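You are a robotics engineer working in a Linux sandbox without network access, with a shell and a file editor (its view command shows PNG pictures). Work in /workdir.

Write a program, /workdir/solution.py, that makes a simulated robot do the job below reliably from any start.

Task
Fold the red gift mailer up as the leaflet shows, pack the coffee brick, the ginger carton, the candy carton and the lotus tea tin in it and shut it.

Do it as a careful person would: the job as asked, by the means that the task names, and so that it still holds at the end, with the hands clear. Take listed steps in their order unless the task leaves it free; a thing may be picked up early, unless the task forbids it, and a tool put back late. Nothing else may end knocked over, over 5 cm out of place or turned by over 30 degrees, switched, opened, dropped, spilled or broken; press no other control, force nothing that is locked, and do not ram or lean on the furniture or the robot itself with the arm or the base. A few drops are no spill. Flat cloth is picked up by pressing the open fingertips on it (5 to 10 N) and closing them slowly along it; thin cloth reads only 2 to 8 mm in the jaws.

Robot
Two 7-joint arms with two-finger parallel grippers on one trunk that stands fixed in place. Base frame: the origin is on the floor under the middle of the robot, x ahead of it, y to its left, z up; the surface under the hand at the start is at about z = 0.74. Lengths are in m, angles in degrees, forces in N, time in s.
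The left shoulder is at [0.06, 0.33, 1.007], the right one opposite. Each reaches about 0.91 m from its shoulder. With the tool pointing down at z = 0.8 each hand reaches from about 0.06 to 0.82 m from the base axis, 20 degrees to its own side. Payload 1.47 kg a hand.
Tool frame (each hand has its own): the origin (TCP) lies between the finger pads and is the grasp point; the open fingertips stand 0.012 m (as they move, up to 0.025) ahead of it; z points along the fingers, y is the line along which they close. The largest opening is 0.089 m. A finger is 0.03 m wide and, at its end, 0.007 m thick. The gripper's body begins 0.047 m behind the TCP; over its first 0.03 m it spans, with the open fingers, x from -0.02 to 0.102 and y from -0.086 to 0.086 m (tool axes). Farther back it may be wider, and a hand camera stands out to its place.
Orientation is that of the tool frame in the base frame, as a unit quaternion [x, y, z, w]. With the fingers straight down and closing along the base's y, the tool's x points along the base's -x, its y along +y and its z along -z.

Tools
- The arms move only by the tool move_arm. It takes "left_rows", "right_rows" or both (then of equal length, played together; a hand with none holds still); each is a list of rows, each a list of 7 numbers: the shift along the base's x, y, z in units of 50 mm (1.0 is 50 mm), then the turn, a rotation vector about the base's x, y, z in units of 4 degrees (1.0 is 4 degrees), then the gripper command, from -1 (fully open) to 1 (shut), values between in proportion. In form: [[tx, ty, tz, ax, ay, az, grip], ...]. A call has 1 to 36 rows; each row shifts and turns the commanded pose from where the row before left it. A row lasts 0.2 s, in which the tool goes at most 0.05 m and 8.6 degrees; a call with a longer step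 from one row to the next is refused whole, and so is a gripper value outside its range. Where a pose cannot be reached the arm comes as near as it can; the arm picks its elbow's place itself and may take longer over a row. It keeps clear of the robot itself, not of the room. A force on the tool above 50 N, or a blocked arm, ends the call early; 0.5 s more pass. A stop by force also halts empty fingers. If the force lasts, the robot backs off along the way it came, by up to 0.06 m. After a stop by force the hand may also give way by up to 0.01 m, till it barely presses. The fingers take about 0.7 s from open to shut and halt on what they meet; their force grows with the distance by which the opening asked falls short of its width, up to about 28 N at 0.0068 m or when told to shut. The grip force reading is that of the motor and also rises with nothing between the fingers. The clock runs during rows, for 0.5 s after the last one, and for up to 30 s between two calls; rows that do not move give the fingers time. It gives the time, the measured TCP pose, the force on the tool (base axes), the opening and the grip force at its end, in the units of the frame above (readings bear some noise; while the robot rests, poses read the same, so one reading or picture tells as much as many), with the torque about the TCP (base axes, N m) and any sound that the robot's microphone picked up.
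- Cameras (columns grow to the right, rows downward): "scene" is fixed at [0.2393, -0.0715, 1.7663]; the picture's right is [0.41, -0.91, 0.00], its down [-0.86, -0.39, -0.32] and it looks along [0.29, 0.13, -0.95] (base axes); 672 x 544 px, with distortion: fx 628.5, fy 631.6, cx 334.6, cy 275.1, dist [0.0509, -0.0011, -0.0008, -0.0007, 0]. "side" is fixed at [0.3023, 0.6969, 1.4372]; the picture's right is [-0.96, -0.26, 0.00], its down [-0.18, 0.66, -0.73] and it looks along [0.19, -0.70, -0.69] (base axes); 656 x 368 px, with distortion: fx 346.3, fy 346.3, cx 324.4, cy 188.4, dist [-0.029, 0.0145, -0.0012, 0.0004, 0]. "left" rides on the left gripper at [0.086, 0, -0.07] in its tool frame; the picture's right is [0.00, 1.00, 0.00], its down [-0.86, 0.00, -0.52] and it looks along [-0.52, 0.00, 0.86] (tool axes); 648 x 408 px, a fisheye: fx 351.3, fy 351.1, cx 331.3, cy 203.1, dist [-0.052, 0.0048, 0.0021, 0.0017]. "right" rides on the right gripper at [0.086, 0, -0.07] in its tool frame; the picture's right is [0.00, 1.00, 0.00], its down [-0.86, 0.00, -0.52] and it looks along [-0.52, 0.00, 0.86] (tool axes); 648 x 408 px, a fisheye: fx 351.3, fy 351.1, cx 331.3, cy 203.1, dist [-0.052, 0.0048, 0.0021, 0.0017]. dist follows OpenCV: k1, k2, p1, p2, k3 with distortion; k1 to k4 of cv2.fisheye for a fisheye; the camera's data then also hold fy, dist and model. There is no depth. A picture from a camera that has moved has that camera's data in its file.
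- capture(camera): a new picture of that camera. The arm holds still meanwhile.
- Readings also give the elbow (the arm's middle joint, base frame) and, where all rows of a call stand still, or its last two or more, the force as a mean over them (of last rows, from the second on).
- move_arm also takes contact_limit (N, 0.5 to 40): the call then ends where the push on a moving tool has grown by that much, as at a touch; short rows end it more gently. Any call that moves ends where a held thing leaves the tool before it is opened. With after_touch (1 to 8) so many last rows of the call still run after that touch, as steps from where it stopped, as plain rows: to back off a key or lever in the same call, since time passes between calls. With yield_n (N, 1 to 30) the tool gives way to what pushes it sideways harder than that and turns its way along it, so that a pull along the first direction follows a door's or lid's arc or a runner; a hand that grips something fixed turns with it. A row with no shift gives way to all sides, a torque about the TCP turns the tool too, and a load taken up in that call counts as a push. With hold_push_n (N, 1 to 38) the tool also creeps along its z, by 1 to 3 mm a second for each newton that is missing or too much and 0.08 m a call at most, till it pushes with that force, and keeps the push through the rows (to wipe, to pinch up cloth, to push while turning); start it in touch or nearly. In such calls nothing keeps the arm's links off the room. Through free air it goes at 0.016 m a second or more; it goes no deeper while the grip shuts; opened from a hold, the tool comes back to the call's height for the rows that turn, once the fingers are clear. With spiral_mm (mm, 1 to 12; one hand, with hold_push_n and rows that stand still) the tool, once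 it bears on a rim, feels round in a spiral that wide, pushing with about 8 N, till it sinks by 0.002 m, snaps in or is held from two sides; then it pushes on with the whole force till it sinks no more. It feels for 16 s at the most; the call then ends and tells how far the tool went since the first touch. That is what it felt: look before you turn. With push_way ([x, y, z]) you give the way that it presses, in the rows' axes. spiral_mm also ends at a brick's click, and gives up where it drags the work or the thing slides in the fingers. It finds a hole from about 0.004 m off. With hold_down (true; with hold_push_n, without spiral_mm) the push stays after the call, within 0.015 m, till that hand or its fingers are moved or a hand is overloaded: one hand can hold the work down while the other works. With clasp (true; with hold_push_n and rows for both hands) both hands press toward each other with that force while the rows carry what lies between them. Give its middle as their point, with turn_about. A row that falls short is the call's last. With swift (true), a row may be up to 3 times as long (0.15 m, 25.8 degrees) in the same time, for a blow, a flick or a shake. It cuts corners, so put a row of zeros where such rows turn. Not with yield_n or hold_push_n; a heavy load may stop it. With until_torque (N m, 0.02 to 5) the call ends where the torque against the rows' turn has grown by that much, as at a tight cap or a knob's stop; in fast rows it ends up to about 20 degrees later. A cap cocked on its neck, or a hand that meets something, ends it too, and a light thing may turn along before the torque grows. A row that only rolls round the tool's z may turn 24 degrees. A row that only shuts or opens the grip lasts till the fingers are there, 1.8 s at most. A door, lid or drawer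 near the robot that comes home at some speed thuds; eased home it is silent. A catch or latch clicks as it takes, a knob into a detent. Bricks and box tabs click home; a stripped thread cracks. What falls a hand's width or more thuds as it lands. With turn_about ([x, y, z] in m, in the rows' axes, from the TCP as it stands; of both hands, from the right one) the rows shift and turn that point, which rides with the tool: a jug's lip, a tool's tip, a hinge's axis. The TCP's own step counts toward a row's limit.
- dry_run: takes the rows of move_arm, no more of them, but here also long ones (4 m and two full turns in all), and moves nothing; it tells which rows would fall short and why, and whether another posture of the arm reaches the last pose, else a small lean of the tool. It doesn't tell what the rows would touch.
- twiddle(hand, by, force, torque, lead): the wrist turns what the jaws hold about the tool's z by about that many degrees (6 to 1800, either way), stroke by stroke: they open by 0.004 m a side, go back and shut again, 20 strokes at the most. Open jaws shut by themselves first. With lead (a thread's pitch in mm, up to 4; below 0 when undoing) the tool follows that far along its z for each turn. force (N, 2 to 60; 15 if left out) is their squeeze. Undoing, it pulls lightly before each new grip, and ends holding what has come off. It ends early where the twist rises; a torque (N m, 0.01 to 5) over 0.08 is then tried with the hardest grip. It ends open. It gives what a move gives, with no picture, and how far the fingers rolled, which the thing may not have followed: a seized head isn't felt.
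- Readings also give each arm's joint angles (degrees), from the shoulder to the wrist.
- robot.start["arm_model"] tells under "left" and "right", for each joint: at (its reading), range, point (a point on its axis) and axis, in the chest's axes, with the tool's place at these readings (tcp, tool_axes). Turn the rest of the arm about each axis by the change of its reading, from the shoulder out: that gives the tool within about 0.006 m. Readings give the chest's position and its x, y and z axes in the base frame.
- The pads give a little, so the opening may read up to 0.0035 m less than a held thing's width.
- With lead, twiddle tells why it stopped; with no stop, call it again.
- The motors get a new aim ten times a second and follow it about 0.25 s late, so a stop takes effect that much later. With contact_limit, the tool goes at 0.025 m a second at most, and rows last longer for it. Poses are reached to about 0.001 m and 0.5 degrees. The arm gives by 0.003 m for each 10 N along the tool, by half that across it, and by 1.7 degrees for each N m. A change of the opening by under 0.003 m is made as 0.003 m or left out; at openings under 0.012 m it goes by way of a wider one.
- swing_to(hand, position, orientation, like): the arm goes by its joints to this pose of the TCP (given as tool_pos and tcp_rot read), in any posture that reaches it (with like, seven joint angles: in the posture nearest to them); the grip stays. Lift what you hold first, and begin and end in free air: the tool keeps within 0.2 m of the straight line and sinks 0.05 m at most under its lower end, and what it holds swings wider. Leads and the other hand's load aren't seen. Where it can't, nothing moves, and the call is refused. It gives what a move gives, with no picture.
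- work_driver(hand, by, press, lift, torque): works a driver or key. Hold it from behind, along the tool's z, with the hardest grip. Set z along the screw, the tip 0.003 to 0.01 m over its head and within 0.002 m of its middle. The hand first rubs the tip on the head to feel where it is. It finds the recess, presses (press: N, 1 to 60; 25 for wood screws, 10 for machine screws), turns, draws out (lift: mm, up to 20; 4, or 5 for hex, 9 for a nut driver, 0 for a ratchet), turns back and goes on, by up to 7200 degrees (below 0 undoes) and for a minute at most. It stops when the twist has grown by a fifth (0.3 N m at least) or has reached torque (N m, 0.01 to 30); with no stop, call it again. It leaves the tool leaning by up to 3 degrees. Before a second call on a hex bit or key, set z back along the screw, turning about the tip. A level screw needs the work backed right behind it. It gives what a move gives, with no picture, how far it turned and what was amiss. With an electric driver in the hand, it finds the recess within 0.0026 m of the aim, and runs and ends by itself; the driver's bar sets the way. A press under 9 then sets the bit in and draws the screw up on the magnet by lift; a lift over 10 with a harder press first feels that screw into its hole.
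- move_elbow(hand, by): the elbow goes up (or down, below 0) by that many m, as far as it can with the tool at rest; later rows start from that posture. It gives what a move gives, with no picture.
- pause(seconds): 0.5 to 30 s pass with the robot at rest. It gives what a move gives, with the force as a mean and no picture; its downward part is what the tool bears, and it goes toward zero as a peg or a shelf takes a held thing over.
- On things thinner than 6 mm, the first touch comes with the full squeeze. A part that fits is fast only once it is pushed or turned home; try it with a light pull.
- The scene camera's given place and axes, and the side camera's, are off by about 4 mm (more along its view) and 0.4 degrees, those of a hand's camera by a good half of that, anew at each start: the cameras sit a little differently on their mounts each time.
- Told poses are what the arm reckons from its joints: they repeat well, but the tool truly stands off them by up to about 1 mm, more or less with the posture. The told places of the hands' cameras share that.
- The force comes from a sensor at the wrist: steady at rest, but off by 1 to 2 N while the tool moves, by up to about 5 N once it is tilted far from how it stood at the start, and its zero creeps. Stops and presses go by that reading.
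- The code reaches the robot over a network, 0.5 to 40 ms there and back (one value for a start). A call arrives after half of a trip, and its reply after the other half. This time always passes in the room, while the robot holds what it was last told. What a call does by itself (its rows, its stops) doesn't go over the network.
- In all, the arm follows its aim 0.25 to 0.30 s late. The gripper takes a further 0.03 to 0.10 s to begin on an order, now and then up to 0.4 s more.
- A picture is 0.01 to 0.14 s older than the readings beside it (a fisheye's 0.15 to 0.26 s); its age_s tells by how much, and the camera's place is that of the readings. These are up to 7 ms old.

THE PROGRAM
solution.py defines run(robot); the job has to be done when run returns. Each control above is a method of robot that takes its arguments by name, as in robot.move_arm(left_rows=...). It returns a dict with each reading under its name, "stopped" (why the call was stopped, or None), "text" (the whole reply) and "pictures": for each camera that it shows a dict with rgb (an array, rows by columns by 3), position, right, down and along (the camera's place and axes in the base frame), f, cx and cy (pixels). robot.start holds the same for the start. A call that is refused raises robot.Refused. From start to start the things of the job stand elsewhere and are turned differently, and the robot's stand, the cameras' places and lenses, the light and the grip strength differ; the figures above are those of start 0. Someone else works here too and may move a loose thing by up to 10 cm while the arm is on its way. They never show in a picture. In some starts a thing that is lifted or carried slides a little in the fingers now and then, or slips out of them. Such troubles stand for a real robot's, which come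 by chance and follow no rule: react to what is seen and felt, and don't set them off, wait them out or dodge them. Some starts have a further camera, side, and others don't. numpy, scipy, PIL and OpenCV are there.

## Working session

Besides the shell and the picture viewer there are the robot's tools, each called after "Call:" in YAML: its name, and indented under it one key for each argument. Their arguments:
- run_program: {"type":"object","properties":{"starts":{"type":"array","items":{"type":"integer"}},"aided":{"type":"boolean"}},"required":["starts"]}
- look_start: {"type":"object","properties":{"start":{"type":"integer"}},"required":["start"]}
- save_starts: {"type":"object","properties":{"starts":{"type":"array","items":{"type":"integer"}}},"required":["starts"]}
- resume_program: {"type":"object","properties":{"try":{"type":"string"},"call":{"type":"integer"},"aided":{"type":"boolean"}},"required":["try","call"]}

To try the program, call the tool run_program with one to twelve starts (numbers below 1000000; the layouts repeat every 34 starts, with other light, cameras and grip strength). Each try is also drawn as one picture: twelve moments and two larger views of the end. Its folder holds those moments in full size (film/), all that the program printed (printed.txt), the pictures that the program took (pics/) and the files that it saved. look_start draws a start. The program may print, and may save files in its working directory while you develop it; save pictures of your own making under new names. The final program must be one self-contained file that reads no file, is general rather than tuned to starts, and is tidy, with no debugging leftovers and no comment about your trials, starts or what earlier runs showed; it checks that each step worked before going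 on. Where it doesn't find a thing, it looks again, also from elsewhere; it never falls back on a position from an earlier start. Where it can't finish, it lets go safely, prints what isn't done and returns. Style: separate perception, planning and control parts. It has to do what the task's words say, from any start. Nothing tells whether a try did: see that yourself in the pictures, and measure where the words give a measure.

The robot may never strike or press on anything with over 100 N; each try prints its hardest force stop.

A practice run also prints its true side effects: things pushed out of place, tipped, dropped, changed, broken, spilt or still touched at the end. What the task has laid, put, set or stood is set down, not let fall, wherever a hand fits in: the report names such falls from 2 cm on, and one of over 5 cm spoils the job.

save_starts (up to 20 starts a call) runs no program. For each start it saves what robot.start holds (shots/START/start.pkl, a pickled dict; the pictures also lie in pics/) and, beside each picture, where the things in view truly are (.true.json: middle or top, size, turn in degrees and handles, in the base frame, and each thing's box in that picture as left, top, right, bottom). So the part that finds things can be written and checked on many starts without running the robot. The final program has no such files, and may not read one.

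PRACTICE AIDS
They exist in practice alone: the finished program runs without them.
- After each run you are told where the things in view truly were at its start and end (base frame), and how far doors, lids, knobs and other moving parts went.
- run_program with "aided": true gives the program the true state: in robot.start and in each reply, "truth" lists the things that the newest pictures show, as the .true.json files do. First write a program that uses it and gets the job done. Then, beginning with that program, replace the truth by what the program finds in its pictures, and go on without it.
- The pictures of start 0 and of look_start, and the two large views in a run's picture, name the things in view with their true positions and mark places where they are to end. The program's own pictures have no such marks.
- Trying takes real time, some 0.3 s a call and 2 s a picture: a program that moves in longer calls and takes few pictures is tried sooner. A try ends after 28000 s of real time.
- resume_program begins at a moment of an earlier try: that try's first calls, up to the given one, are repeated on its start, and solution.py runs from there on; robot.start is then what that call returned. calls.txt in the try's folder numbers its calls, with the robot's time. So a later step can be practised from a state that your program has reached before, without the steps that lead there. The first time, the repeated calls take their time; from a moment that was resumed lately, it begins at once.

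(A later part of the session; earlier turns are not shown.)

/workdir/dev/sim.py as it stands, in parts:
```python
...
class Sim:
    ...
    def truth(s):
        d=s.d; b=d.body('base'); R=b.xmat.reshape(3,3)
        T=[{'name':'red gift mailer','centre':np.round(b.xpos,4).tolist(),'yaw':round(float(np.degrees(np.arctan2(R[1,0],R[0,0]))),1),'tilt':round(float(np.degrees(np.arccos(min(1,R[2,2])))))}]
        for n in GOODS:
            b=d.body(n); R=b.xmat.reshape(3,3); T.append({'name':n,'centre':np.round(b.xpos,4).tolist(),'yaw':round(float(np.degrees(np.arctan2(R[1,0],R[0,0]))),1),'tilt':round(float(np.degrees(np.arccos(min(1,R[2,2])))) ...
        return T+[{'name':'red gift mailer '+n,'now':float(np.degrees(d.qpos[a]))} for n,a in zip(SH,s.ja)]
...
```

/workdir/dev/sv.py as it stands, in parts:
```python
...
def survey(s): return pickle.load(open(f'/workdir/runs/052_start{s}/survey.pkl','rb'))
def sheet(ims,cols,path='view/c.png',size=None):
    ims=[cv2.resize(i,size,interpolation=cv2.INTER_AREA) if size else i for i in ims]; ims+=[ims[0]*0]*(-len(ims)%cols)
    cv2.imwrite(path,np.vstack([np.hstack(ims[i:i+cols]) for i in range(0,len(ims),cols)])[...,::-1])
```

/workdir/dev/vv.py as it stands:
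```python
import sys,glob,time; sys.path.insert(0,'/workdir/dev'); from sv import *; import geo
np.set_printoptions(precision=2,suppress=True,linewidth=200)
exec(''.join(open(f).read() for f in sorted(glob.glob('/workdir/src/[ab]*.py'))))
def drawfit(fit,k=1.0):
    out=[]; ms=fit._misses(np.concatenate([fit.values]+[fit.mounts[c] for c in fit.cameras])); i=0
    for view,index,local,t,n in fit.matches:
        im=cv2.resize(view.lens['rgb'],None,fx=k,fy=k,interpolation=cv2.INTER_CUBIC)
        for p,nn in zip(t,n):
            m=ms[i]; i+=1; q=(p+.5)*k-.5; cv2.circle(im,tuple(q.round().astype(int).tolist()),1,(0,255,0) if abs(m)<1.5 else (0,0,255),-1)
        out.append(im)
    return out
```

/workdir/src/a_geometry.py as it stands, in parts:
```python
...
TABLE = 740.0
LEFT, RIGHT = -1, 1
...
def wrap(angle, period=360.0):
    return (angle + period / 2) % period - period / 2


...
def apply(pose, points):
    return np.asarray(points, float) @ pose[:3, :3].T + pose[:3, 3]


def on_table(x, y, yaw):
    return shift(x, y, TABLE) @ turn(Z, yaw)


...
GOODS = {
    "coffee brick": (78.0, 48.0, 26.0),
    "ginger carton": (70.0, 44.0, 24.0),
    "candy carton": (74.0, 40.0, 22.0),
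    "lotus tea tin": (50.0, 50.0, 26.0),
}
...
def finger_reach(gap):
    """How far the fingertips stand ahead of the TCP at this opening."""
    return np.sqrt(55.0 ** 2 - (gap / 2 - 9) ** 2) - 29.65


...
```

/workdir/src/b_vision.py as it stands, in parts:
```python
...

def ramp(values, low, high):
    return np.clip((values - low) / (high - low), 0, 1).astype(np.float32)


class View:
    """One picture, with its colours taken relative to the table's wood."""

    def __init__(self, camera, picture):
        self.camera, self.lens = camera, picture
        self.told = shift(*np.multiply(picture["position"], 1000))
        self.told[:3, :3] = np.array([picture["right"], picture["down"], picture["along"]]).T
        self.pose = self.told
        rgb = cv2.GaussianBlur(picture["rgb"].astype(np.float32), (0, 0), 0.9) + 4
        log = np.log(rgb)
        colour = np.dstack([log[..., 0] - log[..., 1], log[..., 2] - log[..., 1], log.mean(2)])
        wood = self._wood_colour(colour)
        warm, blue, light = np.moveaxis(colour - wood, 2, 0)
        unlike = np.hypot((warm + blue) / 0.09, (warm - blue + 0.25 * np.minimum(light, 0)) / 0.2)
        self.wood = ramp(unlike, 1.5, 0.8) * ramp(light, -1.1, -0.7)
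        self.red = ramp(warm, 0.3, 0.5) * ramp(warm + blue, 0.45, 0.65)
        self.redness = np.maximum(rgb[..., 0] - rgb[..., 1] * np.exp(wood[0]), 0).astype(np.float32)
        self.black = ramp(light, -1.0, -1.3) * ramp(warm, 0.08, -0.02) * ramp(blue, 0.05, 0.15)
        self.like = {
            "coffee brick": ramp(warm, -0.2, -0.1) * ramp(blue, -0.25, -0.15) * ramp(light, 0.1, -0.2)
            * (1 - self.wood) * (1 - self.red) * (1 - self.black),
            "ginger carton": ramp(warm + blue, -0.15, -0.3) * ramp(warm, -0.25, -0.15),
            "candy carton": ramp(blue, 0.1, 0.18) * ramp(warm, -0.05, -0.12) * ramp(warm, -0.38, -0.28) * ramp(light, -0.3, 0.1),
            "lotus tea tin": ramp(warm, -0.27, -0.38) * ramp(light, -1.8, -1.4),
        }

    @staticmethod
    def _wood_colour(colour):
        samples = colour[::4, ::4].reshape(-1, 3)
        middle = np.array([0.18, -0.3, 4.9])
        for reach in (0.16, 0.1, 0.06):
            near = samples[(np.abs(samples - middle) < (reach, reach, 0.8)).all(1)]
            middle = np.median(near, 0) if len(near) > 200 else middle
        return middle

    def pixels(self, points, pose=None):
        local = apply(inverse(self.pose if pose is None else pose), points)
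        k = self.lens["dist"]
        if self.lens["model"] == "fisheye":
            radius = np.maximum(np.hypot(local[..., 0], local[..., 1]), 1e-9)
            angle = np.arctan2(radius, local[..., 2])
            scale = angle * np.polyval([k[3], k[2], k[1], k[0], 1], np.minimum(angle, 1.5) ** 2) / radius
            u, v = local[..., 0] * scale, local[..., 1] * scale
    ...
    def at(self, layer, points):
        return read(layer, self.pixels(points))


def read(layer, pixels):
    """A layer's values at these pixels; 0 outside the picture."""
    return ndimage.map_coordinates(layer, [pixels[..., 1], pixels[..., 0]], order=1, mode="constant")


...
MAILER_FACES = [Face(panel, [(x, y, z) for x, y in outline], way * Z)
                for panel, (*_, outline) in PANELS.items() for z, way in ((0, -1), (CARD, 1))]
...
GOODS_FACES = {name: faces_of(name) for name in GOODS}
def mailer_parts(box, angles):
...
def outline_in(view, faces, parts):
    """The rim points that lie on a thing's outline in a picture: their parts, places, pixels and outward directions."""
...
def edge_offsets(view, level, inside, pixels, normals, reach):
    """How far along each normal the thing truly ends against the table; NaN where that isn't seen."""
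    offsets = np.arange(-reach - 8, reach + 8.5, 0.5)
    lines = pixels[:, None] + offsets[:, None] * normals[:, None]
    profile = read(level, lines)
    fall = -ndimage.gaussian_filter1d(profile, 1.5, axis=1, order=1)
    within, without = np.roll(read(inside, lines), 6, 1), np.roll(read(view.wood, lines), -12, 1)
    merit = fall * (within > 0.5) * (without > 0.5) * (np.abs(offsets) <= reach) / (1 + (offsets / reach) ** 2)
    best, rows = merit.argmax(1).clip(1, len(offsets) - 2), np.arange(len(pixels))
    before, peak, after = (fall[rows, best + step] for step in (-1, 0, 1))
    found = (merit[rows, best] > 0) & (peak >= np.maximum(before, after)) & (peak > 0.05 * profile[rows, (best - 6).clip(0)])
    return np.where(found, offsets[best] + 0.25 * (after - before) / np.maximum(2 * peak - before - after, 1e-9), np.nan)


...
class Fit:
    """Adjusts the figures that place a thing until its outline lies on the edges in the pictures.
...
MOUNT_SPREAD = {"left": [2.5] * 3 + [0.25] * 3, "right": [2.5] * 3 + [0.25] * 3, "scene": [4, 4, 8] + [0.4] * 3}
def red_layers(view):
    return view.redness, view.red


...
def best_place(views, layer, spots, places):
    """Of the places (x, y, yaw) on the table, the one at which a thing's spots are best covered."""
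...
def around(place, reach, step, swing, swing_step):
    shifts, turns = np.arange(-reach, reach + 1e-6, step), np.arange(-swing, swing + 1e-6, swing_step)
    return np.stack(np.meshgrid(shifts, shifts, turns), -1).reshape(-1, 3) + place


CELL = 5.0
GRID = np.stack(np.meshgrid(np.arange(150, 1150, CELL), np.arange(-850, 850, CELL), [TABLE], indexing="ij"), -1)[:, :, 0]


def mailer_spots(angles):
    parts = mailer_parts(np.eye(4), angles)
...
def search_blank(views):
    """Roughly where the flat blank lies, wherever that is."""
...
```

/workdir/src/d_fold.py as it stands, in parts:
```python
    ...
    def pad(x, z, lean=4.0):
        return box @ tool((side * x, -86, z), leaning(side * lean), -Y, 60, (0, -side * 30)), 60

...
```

View /workdir/view/c.png

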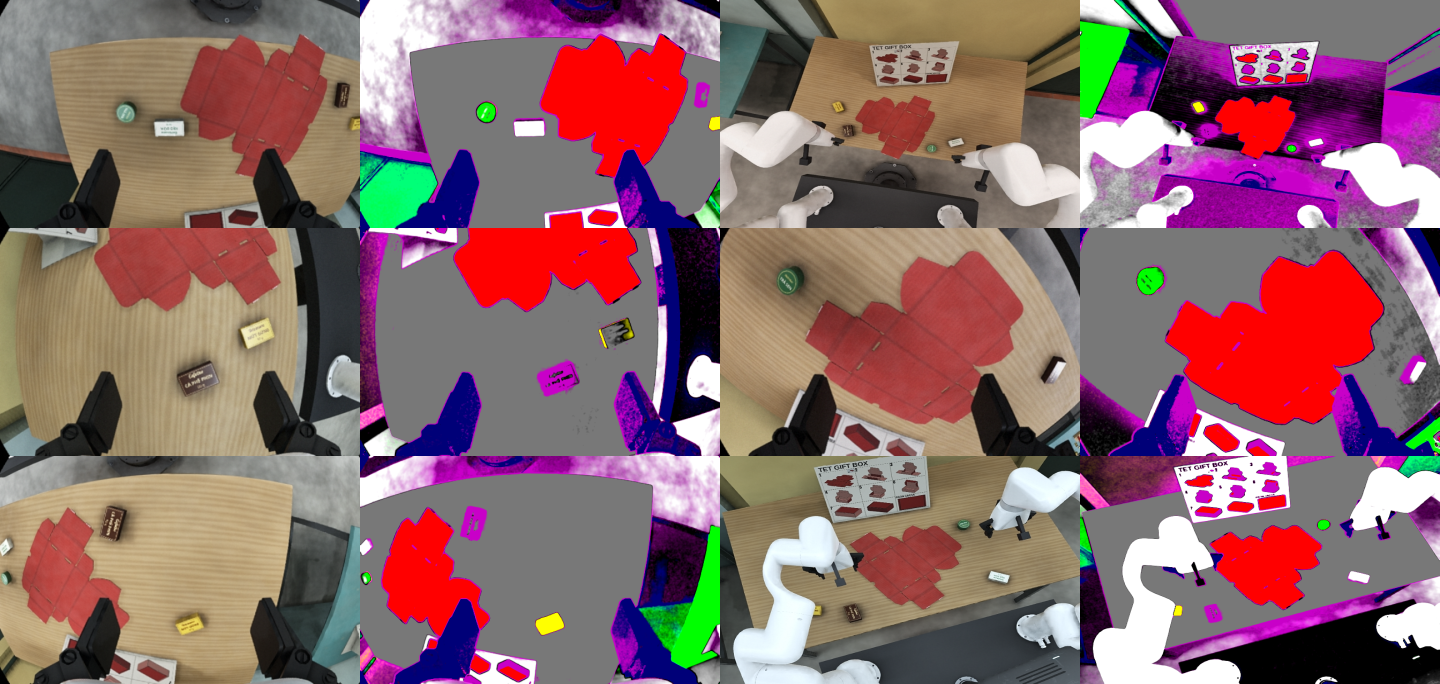

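```bash
cd /workdir; cat > /tmp/v3.py <<'EOF'
exec(open('dev/vv.py').read())
d=survey(33)[1]; v=View(d['cam'],d['pic']); parts=mailer_parts(on_table(534,26,160),{})
names,local,px,n=outline_in(v,MAILER_FACES,parts); o=edge_offsets(v,*red_layers(v),px,n,8)
for nm,p,nn,oo in list(zip(names,px,n,o))[::7]: print(nm,p,nn,round(oo,1),end=' ; ')
i=[k for k,nm in enumerate(names) if nm=='tuck']; print(len(i))
for k in i[::12]:
    L=px[k]+np.arange(-8,9)[:,None]*n[k]; print(read(v.redness,L).round(),read(v.wood,L).round(1),read(v.red,L).round(1),sep='\n')
EOF
python /tmp/v3.py | cut -c1-1800
```

```text
front [532.86 272.15] [0.85 0.52] nan ; front [544.4  252.57] [0.87 0.5 ] -0.7 ; front [555.65 232.22] [0.88 0.47] -1.1 ; front [566.46 211.24] [0.9  0.44] -0.7 ; front [576.69 189.82] [0.91 0.42] -0.7 ; tuck [395.75  88.37] [ 0.38 -0.93] -0.2 ; tuck [364.68  86.07] [-0.71 -0.71] 1.4 ; tuck [351.5  113.62] [-0.93 -0.36] nan ; tuck [340.39 142.93] [-0.94 -0.35] 1.2 ; tuck [329.66 171.47] [-0.94 -0.35] 1.0 ; tuck [332.88 197.23] [-0.61  0.79] 1.1 ; ('strip', -1) [438.71 281.81] [-0.86 -0.5 ] 0.9 ; ('inner', -1) [478.37 312.83] [0.8  0.59] nan ; ('inner', -1) [463.64 318.89] [-0.21  0.98] nan ; ('inner', -1) [445.07 314.71] [-0.22  0.97] -0.5 ; ('inner', -1) [425.14 310.  ] [-0.23  0.97] 0.1 ; ('inner', -1) [432.75 292.92] [-0.88 -0.47] 0.6 ; ('front ear', -1) [504.44 294.87] [-0.26  0.97] nan ; ('front ear', -1) [520.69 287.69] [0.63 0.78] -0.4 ; ('back ear', -1) [432.55 274.82] [-0.28  0.96] -0.2 ; ('back ear', -1) [418.61 263.23] [-1.    0.02] 0.9 ; ('wing', -1) [411.27 243.47] [0.45 0.89] 0.2 ; ('wing', -1) [384.45 250.64] [0.2  0.98] -0.0 ; ('wing', -1) [359.9  243.95] [-0.3   0.95] 0.4 ; ('wing', -1) [359.03 219.89] [-1.   -0.04] 1.5 ; ('inner', 1) [580.16 114.09] [0.95 0.3 ]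 -1.0 ; ('inner', 1) [585.05  93.08] [ 0.62 -0.78] nan ; ('inner', 1) [568.84  80.54] [ 0.6 -0.8] nan ; ('inner', 1) [550.81  67.43] [ 0.58 -0.82] nan ; ('inner', 1) [536.79  71.64] [-0.93 -0.37] nan ; ('front ear', 1) [578.19 134.8 ] [ 0.58 -0.81] -0.1 ; ('front ear', 1) [588.85 147.67] [1.   0.05] -0.6 ; ('front ear', 1) [584.09 170.57] [0.94 0.34] -0.7 ; ('back ear', 1) [504.87  87.75] [ 0.5  -0.87] -0.4 ; ('back ear', 1) [487.32 103.98] [-0.9  -0.44] 1.6 ; ('wing', 1) [471.16  94.45] [ 0.88 -0.47] -0.1 ; ('wing', 1) [453.62  71.47] [ 0.44 -0.9 ] nan ; ('wing', 1) [429.36  66.45] [-0.75 -0.67]
[83. 83. 82. 80. 78. 74. 67. 52. 34. 17.  5.  1.  0.  0.  0.  0.  0.]
[0.  0.  0.  0.  0.  0.  0.  0.  0.  0.1 0.7 1.  1.  1.  1.  1.  1. ]
[1.  1.  1.  1.  1.  1.  1.  0.5 0.  0.  0.  0.  0.  0.  0.  0.  0. ]
[82. 82. 82. 82. 81. 79. 76. 71. 61. 44. 26. 10.  2.  0.  0.  0.  0.]
[0.  0.  0.  0.  0.  0.  0.  0.  0.  0.  0.  0.1 1.  1.  1.  1.  1. ]
[1.  1.  1.  1.  1.  1.  1.  1.  0.9 0.3 0.  0.  0.  0.  0.  0.  0. ]
[78. 79. 79. 78. 78. 76. 73. 67. 55. 39. 22. 10.  3.  1.  1.  1.  1.]
[0.  0.  0.  0.  0.  0.  0.  0.  0.  0.  0.  0.4 1.  1.  1.  1.  1. ]
[1.  1.  1.  1.  1.  1.  1.  1.  0.8 0.1 0.  0.  0.  0.  0.  0.  0. ]
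[72. 72. 71. 70. 69. 67. 63. 56. 45. 31. 18.  8.  3.  1.  0.  0.  0.]
[0.  0.  0.  0.  0.  0.  0.  0.  0.  0.  0.1 0.6 1.  1.  1.  1.  1. ]
[1.  1.  1.  1.  1.  1.  1.  1.  0.6 0.1 0.  0.  0.  0.  0.  0.  0. ]
```

```bash
cd /workdir; python - <<'EOF'
s=open('src/b_vision.py').read()
s=s.replace('''    def __init__(self, camera, picture):
        self.camera, self.lens = camera, picture''','''    def __init__(self, camera, picture, fingers=()):
        self.camera, self.lens = camera, picture''')
s=s.replace('''        self.black = ramp(light, -1.0, -1.3) * ramp(warm, 0.08, -0.02) * ramp(blue, 0.05, 0.15)
''','''        self.clear = np.ones_like(self.wood)
        for corners in fingers:
            cv2.fillConvexPoly(self.clear, cv2.convexHull(np.round(self.pixels(corners)).astype(np.int32)), 0)
        black = ramp(light, -1.0, -1.3) * ramp(warm, 0.08, -0.02) * ramp(blue, 0.05, 0.15)
''')
s=s.replace("* (1 - self.wood) * (1 - self.red) * (1 - self.black),","* (1 - self.wood) * (1 - self.red) * (1 - black) * self.clear,")
s=s.replace('''    @staticmethod
    def _wood_colour(colour):
        samples = colour[::4, ::4].reshape(-1, 3)
        middle = np.array([0.18, -0.3, 4.9])
        for reach in (0.16, 0.1, 0.06):
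            near = samples[(np.abs(samples - middle) < (reach, reach, 0.8)).all(1)]
            middle = np.median(near, 0) if len(near) > 200 else middle
        return middle
''','''    def _wood_colour(self, colour):
        pixels = self.pixels(GRID[40:120, 60:-60].reshape(-1, 3))
        samples = np.stack([read(colour[..., channel], pixels) for channel in range(3)], 1)
        middle = np.array([0.18, -0.3, 4.9])
        for reach in (0.18, 0.1, 0.06):
            near = samples[(np.abs(samples - middle) < (reach, reach, 0.9)).all(1)]
            middle = np.median(near, 0) if len(near) > 40 else middle
        return middle
''')
s=s.replace('''    merit = fall * (within > 0.5) * (without > 0.5) * (np.abs(offsets) <= reach) / (1 + (offsets / reach) ** 2)
''','''    crest = fall == ndimage.maximum_filter1d(fall, 3, axis=1)
    merit = fall * crest * (within > 0.5) * (without > 0.5) * (np.abs(offsets) <= reach) / (1 + (offsets / reach) ** 2)
''').replace("(merit[rows, best] > 0) & (peak >= np.maximum(before, after)) & (peak","(merit[rows, best] > 0) & (peak")
g='''CELL = 5.0
GRID = np.stack(np.meshgrid(np.arange(150, 1150, CELL), np.arange(-850, 850, CELL), [TABLE], indexing="ij"), -1)[:, :, 0]


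'''
s=s.replace(g,'').replace('def ramp(',g+'def ramp(')
s+='''

def finger_hulls(pose, gap):
    """Corner points of boxes round a hand's fingers and their linkage."""
    tip = finger_reach(gap)
    boxes = [((gap / 2 - 1.5, gap / 2 + 14), (tip - 45, tip + 2)), ((5, gap / 2 + 34), (-45, tip - 36))]
    return [apply(pose, [(x, side * y, z) for x in (-17, 17) for y in ys for z in np.linspace(*zs, 4)])
            for side in SIDES for ys, zs in boxes]


def cells_of(points):
    return (np.asarray(points)[..., :2] - GRID[0, 0, :2]) / CELL


def largest(mask):
    labels, count = ndimage.label(mask)
    return labels == 1 + np.argmax(np.bincount(labels.ravel(), minlength=2)[1:]) if count else mask


class Table:
    """The table top and the leaflet that stands on it, as distances from their borders."""

    def __init__(self, views, box):
        bare = np.sum([view.at(view.wood, GRID) for view in views], 0) > 0.7
        under = np.zeros(bare.shape, np.uint8)
        for face in MAILER_FACES:
            cv2.fillPoly(under, [np.round(cells_of(apply(box, face.border))[:, ::-1]).astype(np.int32)], 1)
        under = ndimage.binary_dilation(under, iterations=3)
        bare = ndimage.binary_opening(bare, iterations=2)
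        bare &= largest(bare | under)
        top = np.zeros(bare.shape, np.uint8)
        cv2.fillConvexPoly(top, cv2.convexHull(np.argwhere(bare)[:, ::-1].astype(np.int32)), 1)
        self.inland = ndimage.distance_transform_edt(np.pad(top, 1))[1:-1, 1:-1] * CELL
        self.leaflet = largest(ndimage.binary_opening((self.inland > 10) & ~bare & ~under, iterations=3))
        self.room = ndimage.distance_transform_edt(~self.leaflet) * CELL

    def from_edge(self, points):
        return read(self.inland, cells_of(points)[..., ::-1])

    def from_leaflet(self, points):
        return read(self.room, cells_of(points)[..., ::-1])


def search_goods(views, name, allowed):
    """Roughly where one of the goods lies, among the allowed cells."""
    def layer(view):
        return view.like[name]

    votes = sum(view.at(layer(view) - 0.5 * view.wood, GRID + 0.7 * GOODS[name][2] * Z) for view in views)
    votes = ndimage.gaussian_filter(votes * allowed, 12 / CELL)
    middle = GRID[np.unravel_index(np.argmax(votes), votes.shape)]
    spots = np.concatenate([face.spots for face in GOODS_FACES[name]])
    return best_place(views, lambda view: layer(view) + 0.5 * (1 - view.wood), spots, around((*middle[:2], 0), 21, 3, 84, 12))


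def fit_goods(views, name, guess):
    return Fit(views, GOODS_FACES[name], lambda view: (1 - view.wood, (1 - view.wood) * view.clear * (1 - view.red)),
               lambda figures: {name: on_table(*figures)}, guess, [10, 10, 0.1 if name == "lotus tea tin" else 20], (8, 5, 3))
'''
open('src/b_vision.py','w').write(s)
EOF
cat > /tmp/v4.py <<'EOF'
exec(open('dev/vv.py').read())
SD={'left':LEFT,'right':RIGHT}; ims=[]; pl=lambda f: mailer_parts(on_table(*f),{})
for s in STARTS:
    S=survey(s); T=geo.truth(s); T.update({t['name']:t for v in S for t in v['truth']}); tr=lambda n:np.array([T[n]['centre'][0]*1e3,T[n]['centre'][1]*1e3,T[n]['yaw']])
    V=[View(v['cam'],v['pic'],finger_hulls(v['hands'][SD[v['cam']]],88.8) if v['cam'] in SD else ()) for v in S]; H=[v for v in V if v.camera!='scene']
    f=Fit(H,MAILER_FACES,red_layers,pl,search_blank(H),[20,20,10])
    f=Fit(V,MAILER_FACES,red_layers,pl,f.values,[20,20,10],mounts={c:np.zeros(6) for c in MOUNT_SPREAD})
    tab=Table(H,on_table(*f.values)); print(s,wrap(f.values-tr('red gift mailer')),f.support,end=' | ')
    im=np.dstack([tab.leaflet*255,(tab.inland>0)*120,(tab.inland>0)*120]).astype(np.uint8)
    for face in MAILER_FACES: cv2.polylines(im,[cells_of(apply(on_table(*f.values),face.border))[:,::-1].round().astype(np.int32)],True,(255,80,80))
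    for n in GOODS:
        g=fit_goods(H,n,search_goods(H,n,(tab.inland>10)&(tab.room>15))); e=g.values-tr(n); e[2]=wrap(e[2],180)*(n!='lotus tea tin'); print(e.round(1),g.support,'%.2f'%g.share,end=' | ')
        cv2.polylines(im,[cells_of(apply(on_table(*g.values),GOODS_FACES[n][-1].border))[:,::-1].round().astype(np.int32)],True,(255,255,0))
    print(); im=im[::-1,::-1].copy(); cv2.putText(im,str(s),(4,16),0,.6,(255,255,0),1); ims.append(im)
sheet(ims,4)
EOF
python /tmp/v4.py
```

```text
2 [ 0.2   1.42 -0.11] 1228 | [-3.1 -0.6  1.3] 121 0.84 | [-1.9 -0.   0.5] 81 0.87 | [ 0.7  0.5 -0.7] 141 0.77 | [ 1.5 -1.4 -0. ] 143 0.76 | 
3 [-0.73 -1.53 -0.39] 1136 | [-1.6 -1.3  0.5] 212 0.77 | [-0.5 -1.1 -0.1] 162 0.84 | [-2.6 -2.7 -0.6] 71 0.87 | [-1.4  0.4 -0. ] 99 0.83 | 
12 [-0.61  0.01 -0.77] 1414 | [ 0.9 -0.6 -0.9] 204 0.86 | [ 1.4  0.8 -0.9] 170 0.81 | [-1.6  1.6  1.1] 77 0.67 | [-1.6  1.3  0. ] 155 0.82 | 
15 [0.05 2.12 0.44] 1431 | [ 0.9 -0.6  0.3] 93 0.68 | [ 0.4 -0.3 -1.1] 96 0.59 | [ 1.6  0.6 -0.8] 142 0.86 | [1.1 2.6 0. ] 186 0.79 | 
16 [-0.53  0.07  0.21] 1465 | [ 2.7 -2.4  2.4] 33 0.66 | [-0.  -2.7  0.4] 113 0.72 | [-0.2  0.5  0. ] 192 0.89 | [ 1.1  0.8 -0. ] 120 0.63 | 
17 [ 0.04 -0.7  -0.46] 1505 | [-0.5 -1.2 -1.1] 184 0.92 | [-0.2 -1.6  0.8] 148 0.78 | [ 0.6 -1.6 -0.1] 161 0.88 | [ 1.1 -0.5  0. ] 124 0.68 | 
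19 [-1.38  0.2   0.03] 1214 | [-1.8  0.7 -1.2] 175 0.80 | [-1.6  1.6  2.2] 123 0.76 | [0.4 1.1 0.5] 127 0.56 | [-1.3 -0.5 -0. ] 143 0.63 | 
21 [-0.57 -0.05 -0.11] 1267 | [-1.5  0.1  0.4] 182 0.85 | [-0.5  0.1  0.6] 156 0.76 | [0.3 0.5 1.5] 155 0.92 | [-0.5  1.4  0. ] 125 0.85 | 
22 [ 0.14 -0.12 -0.05] 1416 | [ 1.2  0.5 -0.1] 237 0.87 | [ 0.8 -1.2  2.2] 114 0.66 | [-1.8 -0.7 -0.6] 159 0.90 | [-2.1  1.9  0. ] 121 0.80 | 
25 [-1.02 -1.07  0.11] 1418 | [-2.9 -3.4  3.5] 86 0.55 | [-1.8 -1.7  0.9] 69 0.71 | [ 0.6 -1.6  1.1] 128 0.83 | [-0.   1.1 -0. ] 137 0.71 | 
31 [ 0.54 -1.31 -0.29] 1386 | [ 2.1 -1.9 -0.1] 98 0.73 | [ 0.7 -3.5 -0.2] 84 0.70 | [ 0.1 -2.6  0.4] 171 0.77 | [-1.7 -1.9  0. ] 98 0.70 | 
33 [-0.22 -1.29 -0.06] 1288 | [-0.1 -1.4 -0.8] 218 0.84 | [ 0.8 -2.8  0.9] 133 0.83 | [-1.3 -0.2  0.3] 163 0.81 | [0.  0.4 0. ] 117 0.73 | 
```

View /workdir/view/c.png

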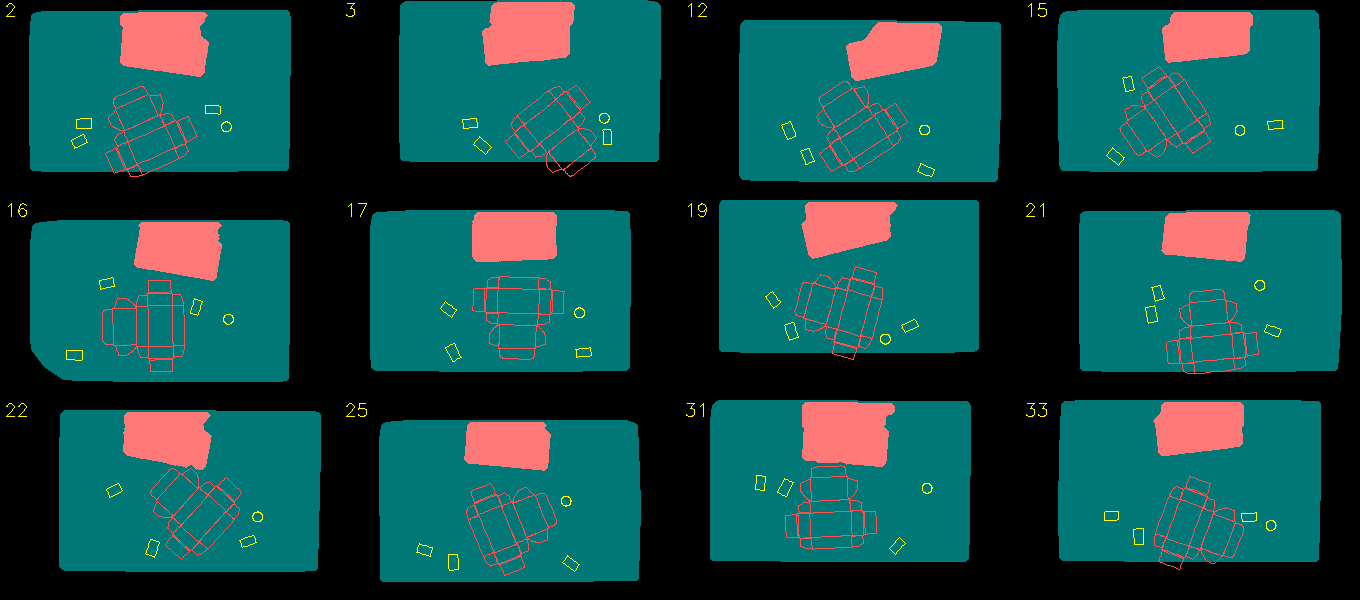

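```bash
cd /workdir; sed -n 1,217p dev/sim.py | cut -c1-220 | sed -n '1,140p'
```

```text
"""Own rough model: floating hands + elastoplastic mailer, from measured figures. For designing moves only."""
import numpy as np, mujoco, cv2, copy, pickle
from scipy.spatial.transform import Rotation as Rot
from scipy.spatial import ConvexHull
TH=2.7
from arm import Arm
def rect(x0,x1,y0,y1): return [(x0,y0),(x1,y0),(x1,y1),(x0,y1)]
def mir(p,sx,sy=1): return [(x*sx,y*sy) for x,y in p]
EAR=[(100,64),(154,64),(156.5,66),(156.5,101),(131,114.5),(100,117)]
WING=[(91.8,122),(103,124),(118,137),(132,156),(142,172),(142,212),(91.8,230)]
P={'base':(None,None,None,[rect(-103.3,103.3,-60.5,60.5)],0),
 'front wall':('base',(0,-60.5),(-1,0),[rect(-100,100,-119,-60.5)],200),
 'back wall':('base',(0,60.5),(1,0),[rect(-100,100,60.5,119.6)],200),
 'lid':('back wall',(0,119.6),(1,0),[rect(-91.8,91.8,119.6,237.2)],184),
 'tuck flap':('lid',(0,237.2),(1,0),[[(-87,237.2),(87,237.2),(87,269),(82,283),(67,289.5),(-67,289.5),(-82,283),(-87,269)]],174)}
for n,s in(('right',1),('left',-1)):
    P[n+' outer wall']=('base',(103.3*s,0),(0,-s),[mir(rect(103.3,162.4,-61.5,61.5),s)],121)
    P[n+' wall top']=(n+' outer wall',(162.4*s,0),(0,-s),[mir(rect(162.4,169.2,-57.5,57.5),s)],115)
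    P[n+' inner wall']=(n+' wall top',(169.2*s,0),(0,-s),[mir([(169.2,-57.5),(226.4,-54.5),(226.4,54.5),(169.2,57.5)],s)],115)
    P[n+' front ear']=('front wall',(100*s,-90),(0,-s),[mir(EAR,s,-1)],53)
    P[n+' back ear']=('back wall',(100*s,90),(0,-s),[mir(EAR,s,1)],53)
    P[n+' lid wing']=('lid',(91.8*s,177),(0,-s),[mir(WING,s)],108)
def tl(w): return (np.sqrt(55**2-(w/2-9)**2)-29.65)
def f(*a): return ' '.join('%.6g'%v for v in a)
def box(name,x0,x1,y0,y1,z0,z1,extra=''):
    return f'<geom name="{name}" type="box" pos="{f((x0+x1)/2e3,(y0+y1)/2e3,(z0+z1)/2e3)}" size="{f(abs(x1-x0)/2e3,abs(y1-y0)/2e3,abs(z1-z0)/2e3)}" {extra}/>'
GOODS={'coffee brick':(78,48,26),'ginger carton':(70,44,24),'candy carton':(74,40,22),'lotus tea tin':(50,50,26)}
def build(c,yaw,goods):
    meshes=[]
    def body(n):
        par,piv,ax,polys,wd=P[n]
        s=f'<body name="{n}"'+(f' pos="{f(c[0],c[1],0.74+TH/2e3)}" euler="0 0 {yaw}"><freejoint/>' if par is None else '>')
        if par: s+=f'<joint name="{n}" pos="{f(piv[0]/1e3,piv[1]/1e3,0)}" axis="{f(*ax,0)}" stiffness="{1.05*wd/1e3/np.radians(12.5):.4f}" damping="{wd/1e3*0.02:.5f}" armature="2e-5" frictionloss="{wd/1e3*0.01:.5f}" rang
        for i,p in enumerate(polys):
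            p=np.array(p,float); col='density="225" rgba=".8 .2 .2 1"' if len(p)==4 else 'density="130" rgba=".9 .3 .25 1"'
            if len(p)==4:
                k=1.5*('inner' in n); s+=box(f'{n}#{i}',p[:,0].min(),p[:,0].max(),p[:,1].min()+k,p[:,1].max()-k,-TH/2,TH/2,col)
            else:
                sx=np.sign(p[1,0]); sy=np.sign(p[0,1])
                if 'ear' in n: bs=[(100,156.5,64,101),(100,131,64,115.5)]; es=[((156.5,101),(131,114.5),20)]
                elif 'wing' in n: bs=[(91.8,142,172,212),(91.8,132,156,215),(91.8,118,137,220),(91.8,103,124,226)]; es=[((103,124),(118,137),12),((118,137),(132,156),15),((132,156),(142,172),15),((142,212),(100,227),15)]
                else: bs=[(-87,87,237.2,272),(-72,72,237.2,289.5)]; es=[((87,272),(72,289.5),15),((-72,289.5),(-87,272),15)]; sx=1
                for j,(x0,x1,y0,y1) in enumerate(bs): s+=box(f'{n}#{j}',x0*sx,x1*sx,y0*sy,y1*sy,-TH/2+.01*j,TH/2-.01*j,col)
                for j,(a,b,w) in enumerate(es):
                    a=np.array(a,float);b=np.array(b,float);v=b-a;L=np.linalg.norm(v);v/=L;c_=((a+b)/2+np.array([-v[1],v[0]])*w/2)*[sx,sy]; v=v*[sx,sy]
                    s+=f'<geom name="{n}#e{j}" type="box" pos="{f(*c_/1e3,0)}" size="{f(L/2e3,w/2e3,TH/2e3-1e-4)}" euler="0 0 {np.degrees(np.arctan2(v[1],v[0]))}" density="40" rgba=".9 .3 .25 1"/>'
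        for k in P:
            if P[k][0]==n: s+=body(k)
        return s+'</body>'
    B=body('base')
    meshes.append('<mesh name="palm" vertex="'+f(*[v/1e3 for x0,x1,y,z in((-20,26,48,-47),(-23,29,52,-55),(-37,37,42,-150)) for x in(x0,x1) for s in(-1,1) for v in(x,s*y,z)])+'"/>')
    H='';A='';E=''
    for h,y in(('left',.25),('right',-.25)):
        ct='contype="%d" conaffinity="%d" rgba="%s"'%((2,1,'.25 .25 .35 1') if h=='left' else (4,1,'.25 .35 .25 1'))
        cw=ct.split('rgba')[0]+'rgba=".9 .9 .9 1"'
        H+=f'<body name="{h}_t" mocap="true" pos="0.42 {y} 1.02" quat="0 0 1 0"/><body name="{h}" pos="0.42 {y} 1.02" quat="0 0 1 0" gravcomp="1"><freejoint/><inertial pos="0 0 0" mass="1" diaginertia=".01 .01 .01"/>'
        H+=f'<geom name="{h} palm" type="mesh" mesh="palm" {cw}/>'+box(h+' aux',-55,-30,-20,20,-122,-82,ct)+box(h+' cam',70,103,-16,16,-97,-63,ct)+box(h+' stalk',33,75,-5,5,-120,-92,ct)+box(h+' wrist',-40,40,-40,40,-300,
        for s,t in((1,'p'),(-1,'m')):
            for k,(a,b_) in (('ik',(15,5)),('ok1',(6,6)),('ok2',(6,6))): H+=f'<geom name="{h} {k}{t}" type="box" size="{a/1e3} {b_/1e3} .03" pos="0 0 -.07" euler="5 0 0" {ct}/>'
        for s,t in((1,'p'),(-1,'m')):
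            H+=f'<body name="{h}{t}" gravcomp="1"><inertial pos="0 0 0" mass=".1" diaginertia="1e-4 1e-4 1e-4"/><joint name="{h}{t}y" type="slide" axis="0 {s} 0" damping="30" armature=".2"/><joint name="{h}{t}z" type="sl
            H+=box(f'{h} pad{t}',-15,15,0,4.4*s,-37,0,ct+' condim="4" friction="0.35 0.003 0"')+box(f'{h} back{t}',-15,15,2*s,7*s,-37,-1.5,ct)+box(f'{h} rib{t}',-8,8,7*s,13*s,-40,-9,ct)+box(f'{h} piv{t}',-14,14,4*s,17*s,
            A+=f'<position name="{h}{t}y" joint="{h}{t}y" kp="8000" forcerange="-28 28"/><position name="{h}{t}z" joint="{h}{t}z" kp="100000"/>'
        H+='</body>'
        E+=f'<weld body1="{h}_t" body2="{h}" solref="0.034 1" solimp="0.6 0.6 0.001" torquescale="2.5"/><joint joint1="{h}py" joint2="{h}my" solref="0.003 1"/>'
    G=''
    for (n,d),(x,y,a) in zip(GOODS.items(),goods):
        g=f'type="cylinder" size="{f(.025,.013)}"' if 'tin' in n else f'type="box" size="{f(*np.array(d)/2e3)}"'
        G+=f'<body name="{n}" pos="{f(x,y,0.74+d[2]/2e3)}" euler="0 0 {a}"><freejoint/><geom name="{n}" {g} mass=".05" friction=".7" rgba=".9 .8 .2 1"/></body>'
    X=''.join(f'<exclude body1="{a}" body2="{b}"/>' for n in('left','right') for a,b in((n+' outer wall',n+' inner wall'),))
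    return f'''<mujoco><option timestep="0.001" integrator="implicitfast" cone="elliptic" impratio="10"><flag midphase="disable"/></option>
<default><geom friction="0.4" solref="0.005 1" solimp="0.99 0.9995 0.0004"/></default><asset>{''.join(meshes)}</asset>
<worldbody><geom name="table" type="plane" size="2 2 .1" pos="0 0 0.74"/>{B}{H}{G}</worldbody><contact>{X}</contact><equality>{E}</equality><actuator>{A}</actuator></mujoco>'''
SH={'front wall':'F','back wall':'B','lid':'L','tuck flap':'T','right outer wall':'Ro','right wall top':'Rt','right inner wall':'Ri','left outer wall':'Lo','left wall top':'Lt','left inner wall':'Li','right front ear':'r
HANDS=('left','right')
class Sim:
    class Refused(Exception): pass
    def __init__(s,c=(0.45,0),yaw=-90,goods=((.4,.42,0),(.55,.42,0),(.4,-.42,0),(.55,-.42,0)),angles={}):
        s.m=m=mujoco.MjModel.from_xml_string(build(c,yaw,goods)); s.d=d=mujoco.MjData(m)
        s.ja=np.array([m.joint(n).qposadr[0] for n in SH]); s.held=set(); s.lock={}; s.frames=[]; s.touch={}; s.near=1.; s.verbose=True
        for n,k in SH.items():
            if k in angles: d.qpos[m.joint(n).qposadr[0]]=m.qpos_spring[m.joint(n).qposadr[0]]=np.radians(angles[k])
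        s.ji=[m.joint(n).id for n in SH]; s.My=np.array([1.05e-3*P[n][4] for n in SH]); p=np.degrees(m.qpos_spring[s.ja])
        s.hi=p/0.57+12.5; s.lo=p-12.5; s.e=s.hi-p; s.arm={h:Arm(h) for h in HANDS}
        s.p={h:d.mocap_pos[i].copy() for i,h in enumerate(HANDS)}; s.R={h:Rot.from_quat([0,1,0,0]) for h in HANDS}; s.w={h:88.8 for h in HANDS}; s.g={h:-1 for h in HANDS}
        for h in HANDS:
            for t in 'pm': d.joint(h+t+'y').qpos=.0444; d.joint(h+t+'z').qpos=tl(88.8)/1e3
            s.fingers(h)
        s.hg={h:[i for i in range(m.ngeom) if m.geom(i).name.startswith(h+' ') and '#' not in m.geom(i).name] for h in HANDS}
        s.run(0.1); s.start=s.read()
    def fingers(s,h):
        w=float(np.clip(s.d.joint(h+'py').qpos[0]*2e3,0,89)); z=tl(w)
        for sg,t in((1,'p'),(-1,'m')):
            s.d.actuator(h+t+'y').ctrl=s.w[h]/2e3; s.d.actuator(h+t+'z').ctrl=z/1e3
            el=np.array([np.interp(w,[0,44.5,89],[47,67,81]),np.interp(w,[0,44.5,89],[-42,-50,-66])])
            for k,a,b in(('ik',(20,-75.9),(w/2+11,z-46)),('ok1',(35,-90.9),el),('ok2',el,(w/2+26,z-61))):
                a=np.array(a,float);b=np.array(b,float);g=s.m.geom(f'{h} {k}{t}');v=b-a
                g.pos=[0,sg*(a+b)[0]/2e3,(a+b)[1]/2e3]; g.size[2]=np.linalg.norm(v)/2e3+.004; an=-np.arctan2(sg*v[0],v[1]); g.quat=[np.cos(an/2),np.sin(an/2),0,0]; s.m.geom_rbound[g.id]=.06; s.m.geom_aabb[g.id,3:]=g.size
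    def run(s,T,mv={}):
        n=int(round(T/0.01)); m,d=s.m,s.d; Y=np.radians(18)
        for i in range(n):
            for j,h in enumerate(HANDS):
                if h in mv:
                    dp,dr=mv[h]; s.p[h]=s.p[h]+dp/n; s.R[h]=Rot.from_rotvec(dr/n)*s.R[h]
                    d.mocap_pos[j]=s.p[h]; d.mocap_quat[j]=np.roll(s.R[h].as_quat(),1)
                s.w[h]+=np.clip((1-s.g[h])*44.4-(7 if s.g[h]>=1 else 0)*(d.joint(h+'py').qpos[0]>.0003)-s.w[h],-1.3,1.3); s.fingers(h)
            mujoco.mj_step(m,d,10)
            q=d.qpos[s.ja]; s.crease(0.01)
            for n_ in HANDS:   # tab catch
                k=[list(SH).index(n_+x) for x in(' outer wall',' wall top',' inner wall')]; a=q[k]
                tipx=103.3+59.1*np.cos(a[0])+6.8*np.cos(a[0]+a[1])+57.2*np.cos(a.sum())
                if n_ not in s.lock and a.sum()>4.4 and tipx>94.5 and a[0]>1.45: s.lock[n_]=k
            for k in s.lock.values(): m.qpos_spring[s.ja[k]]=np.pi/2; m.jnt_stiffness[[m.joint(list(SH)[i]).id for i in k]]=3
            if i%5==0: s.contacts()
    def crease(s,dt):
        m=s.m; q=np.degrees(s.d.qpos[s.ja]); p=np.degrees(m.qpos_spring[s.ja]); up=q>s.hi; dn=q<s.lo
        p=p+0.57*np.where(up,q-s.hi,0)+0.57*np.where(dn,q-s.lo,0); s.e=np.maximum(s.e,abs(q-p))
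        t=0.61*(q-7.7); rl=(t>p)&(q>12.5); p=p+np.where(rl,(t-p)*(1-np.exp(-dt/4)),0)
        s.hi=np.where(up,q,np.where(dn,p+12.5,s.hi)); s.lo=np.where(dn,q,np.where(up|rl,p-12.5,s.lo))
        m.qpos_spring[s.ja]=np.radians(p); m.jnt_stiffness[s.ji]=s.My/np.radians(s.e)
    def contacts(s):
        m,d=s.m,s.d; F=np.zeros(6); acc={}
        for i in range(d.ncon):
            a,b=(m.geom(int(g)).name for g in d.contact[i].geom)
            ha,hb=(n.split()[0] in HANDS and '#' not in n for n in(a,b))
            if ha!=hb:
                if hb: a,b=b,a
                mujoco.mj_contactForce(m,d,i,F); k=(a,SH.get(b.split('#')[0],b.split('#')[0])); acc[k]=acc.get(k,0)+F[0]
        for k,v in acc.items(): s.touch[k]=max(s.touch.get(k,0),v)
    def force(s,h):
        m,d=s.m,s.d; F=np.zeros(6); T=np.zeros(3)
        for i in range(d.ncon):
            c=d.contact[i]; a,b=(int(g) in s.hg[h] for g in c.geom)
            if a!=b: mujoco.mj_contactForce(m,d,i,F); T+=c.frame.reshape(3,3).T@F[:3]*(1 if b else -1)
        return T
    def truth(s):
        d=s.d; b=d.body('base'); R=b.xmat.reshape(3,3)
        T=[{'name':'red gift mailer','centre':np.round(b.xpos,4).tolist(),'yaw':round(float(np.degrees(np.arctan2(R[1,0],R[0,0]))),1),'tilt':round(float(np.degrees(np.arccos(min(1,R[2,2])))))}]
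        for n in GOODS:
            b=d.body(n); R=b.xmat.reshape(3,3); T.append({'name':n,'centre':np.round(b.xpos,4).tolist(),'yaw':round(float(np.degrees(np.arctan2(R[1,0],R[0,0]))),1),'tilt':round(float(np.degrees(np.arccos(min(1,R[2,2]))))
```

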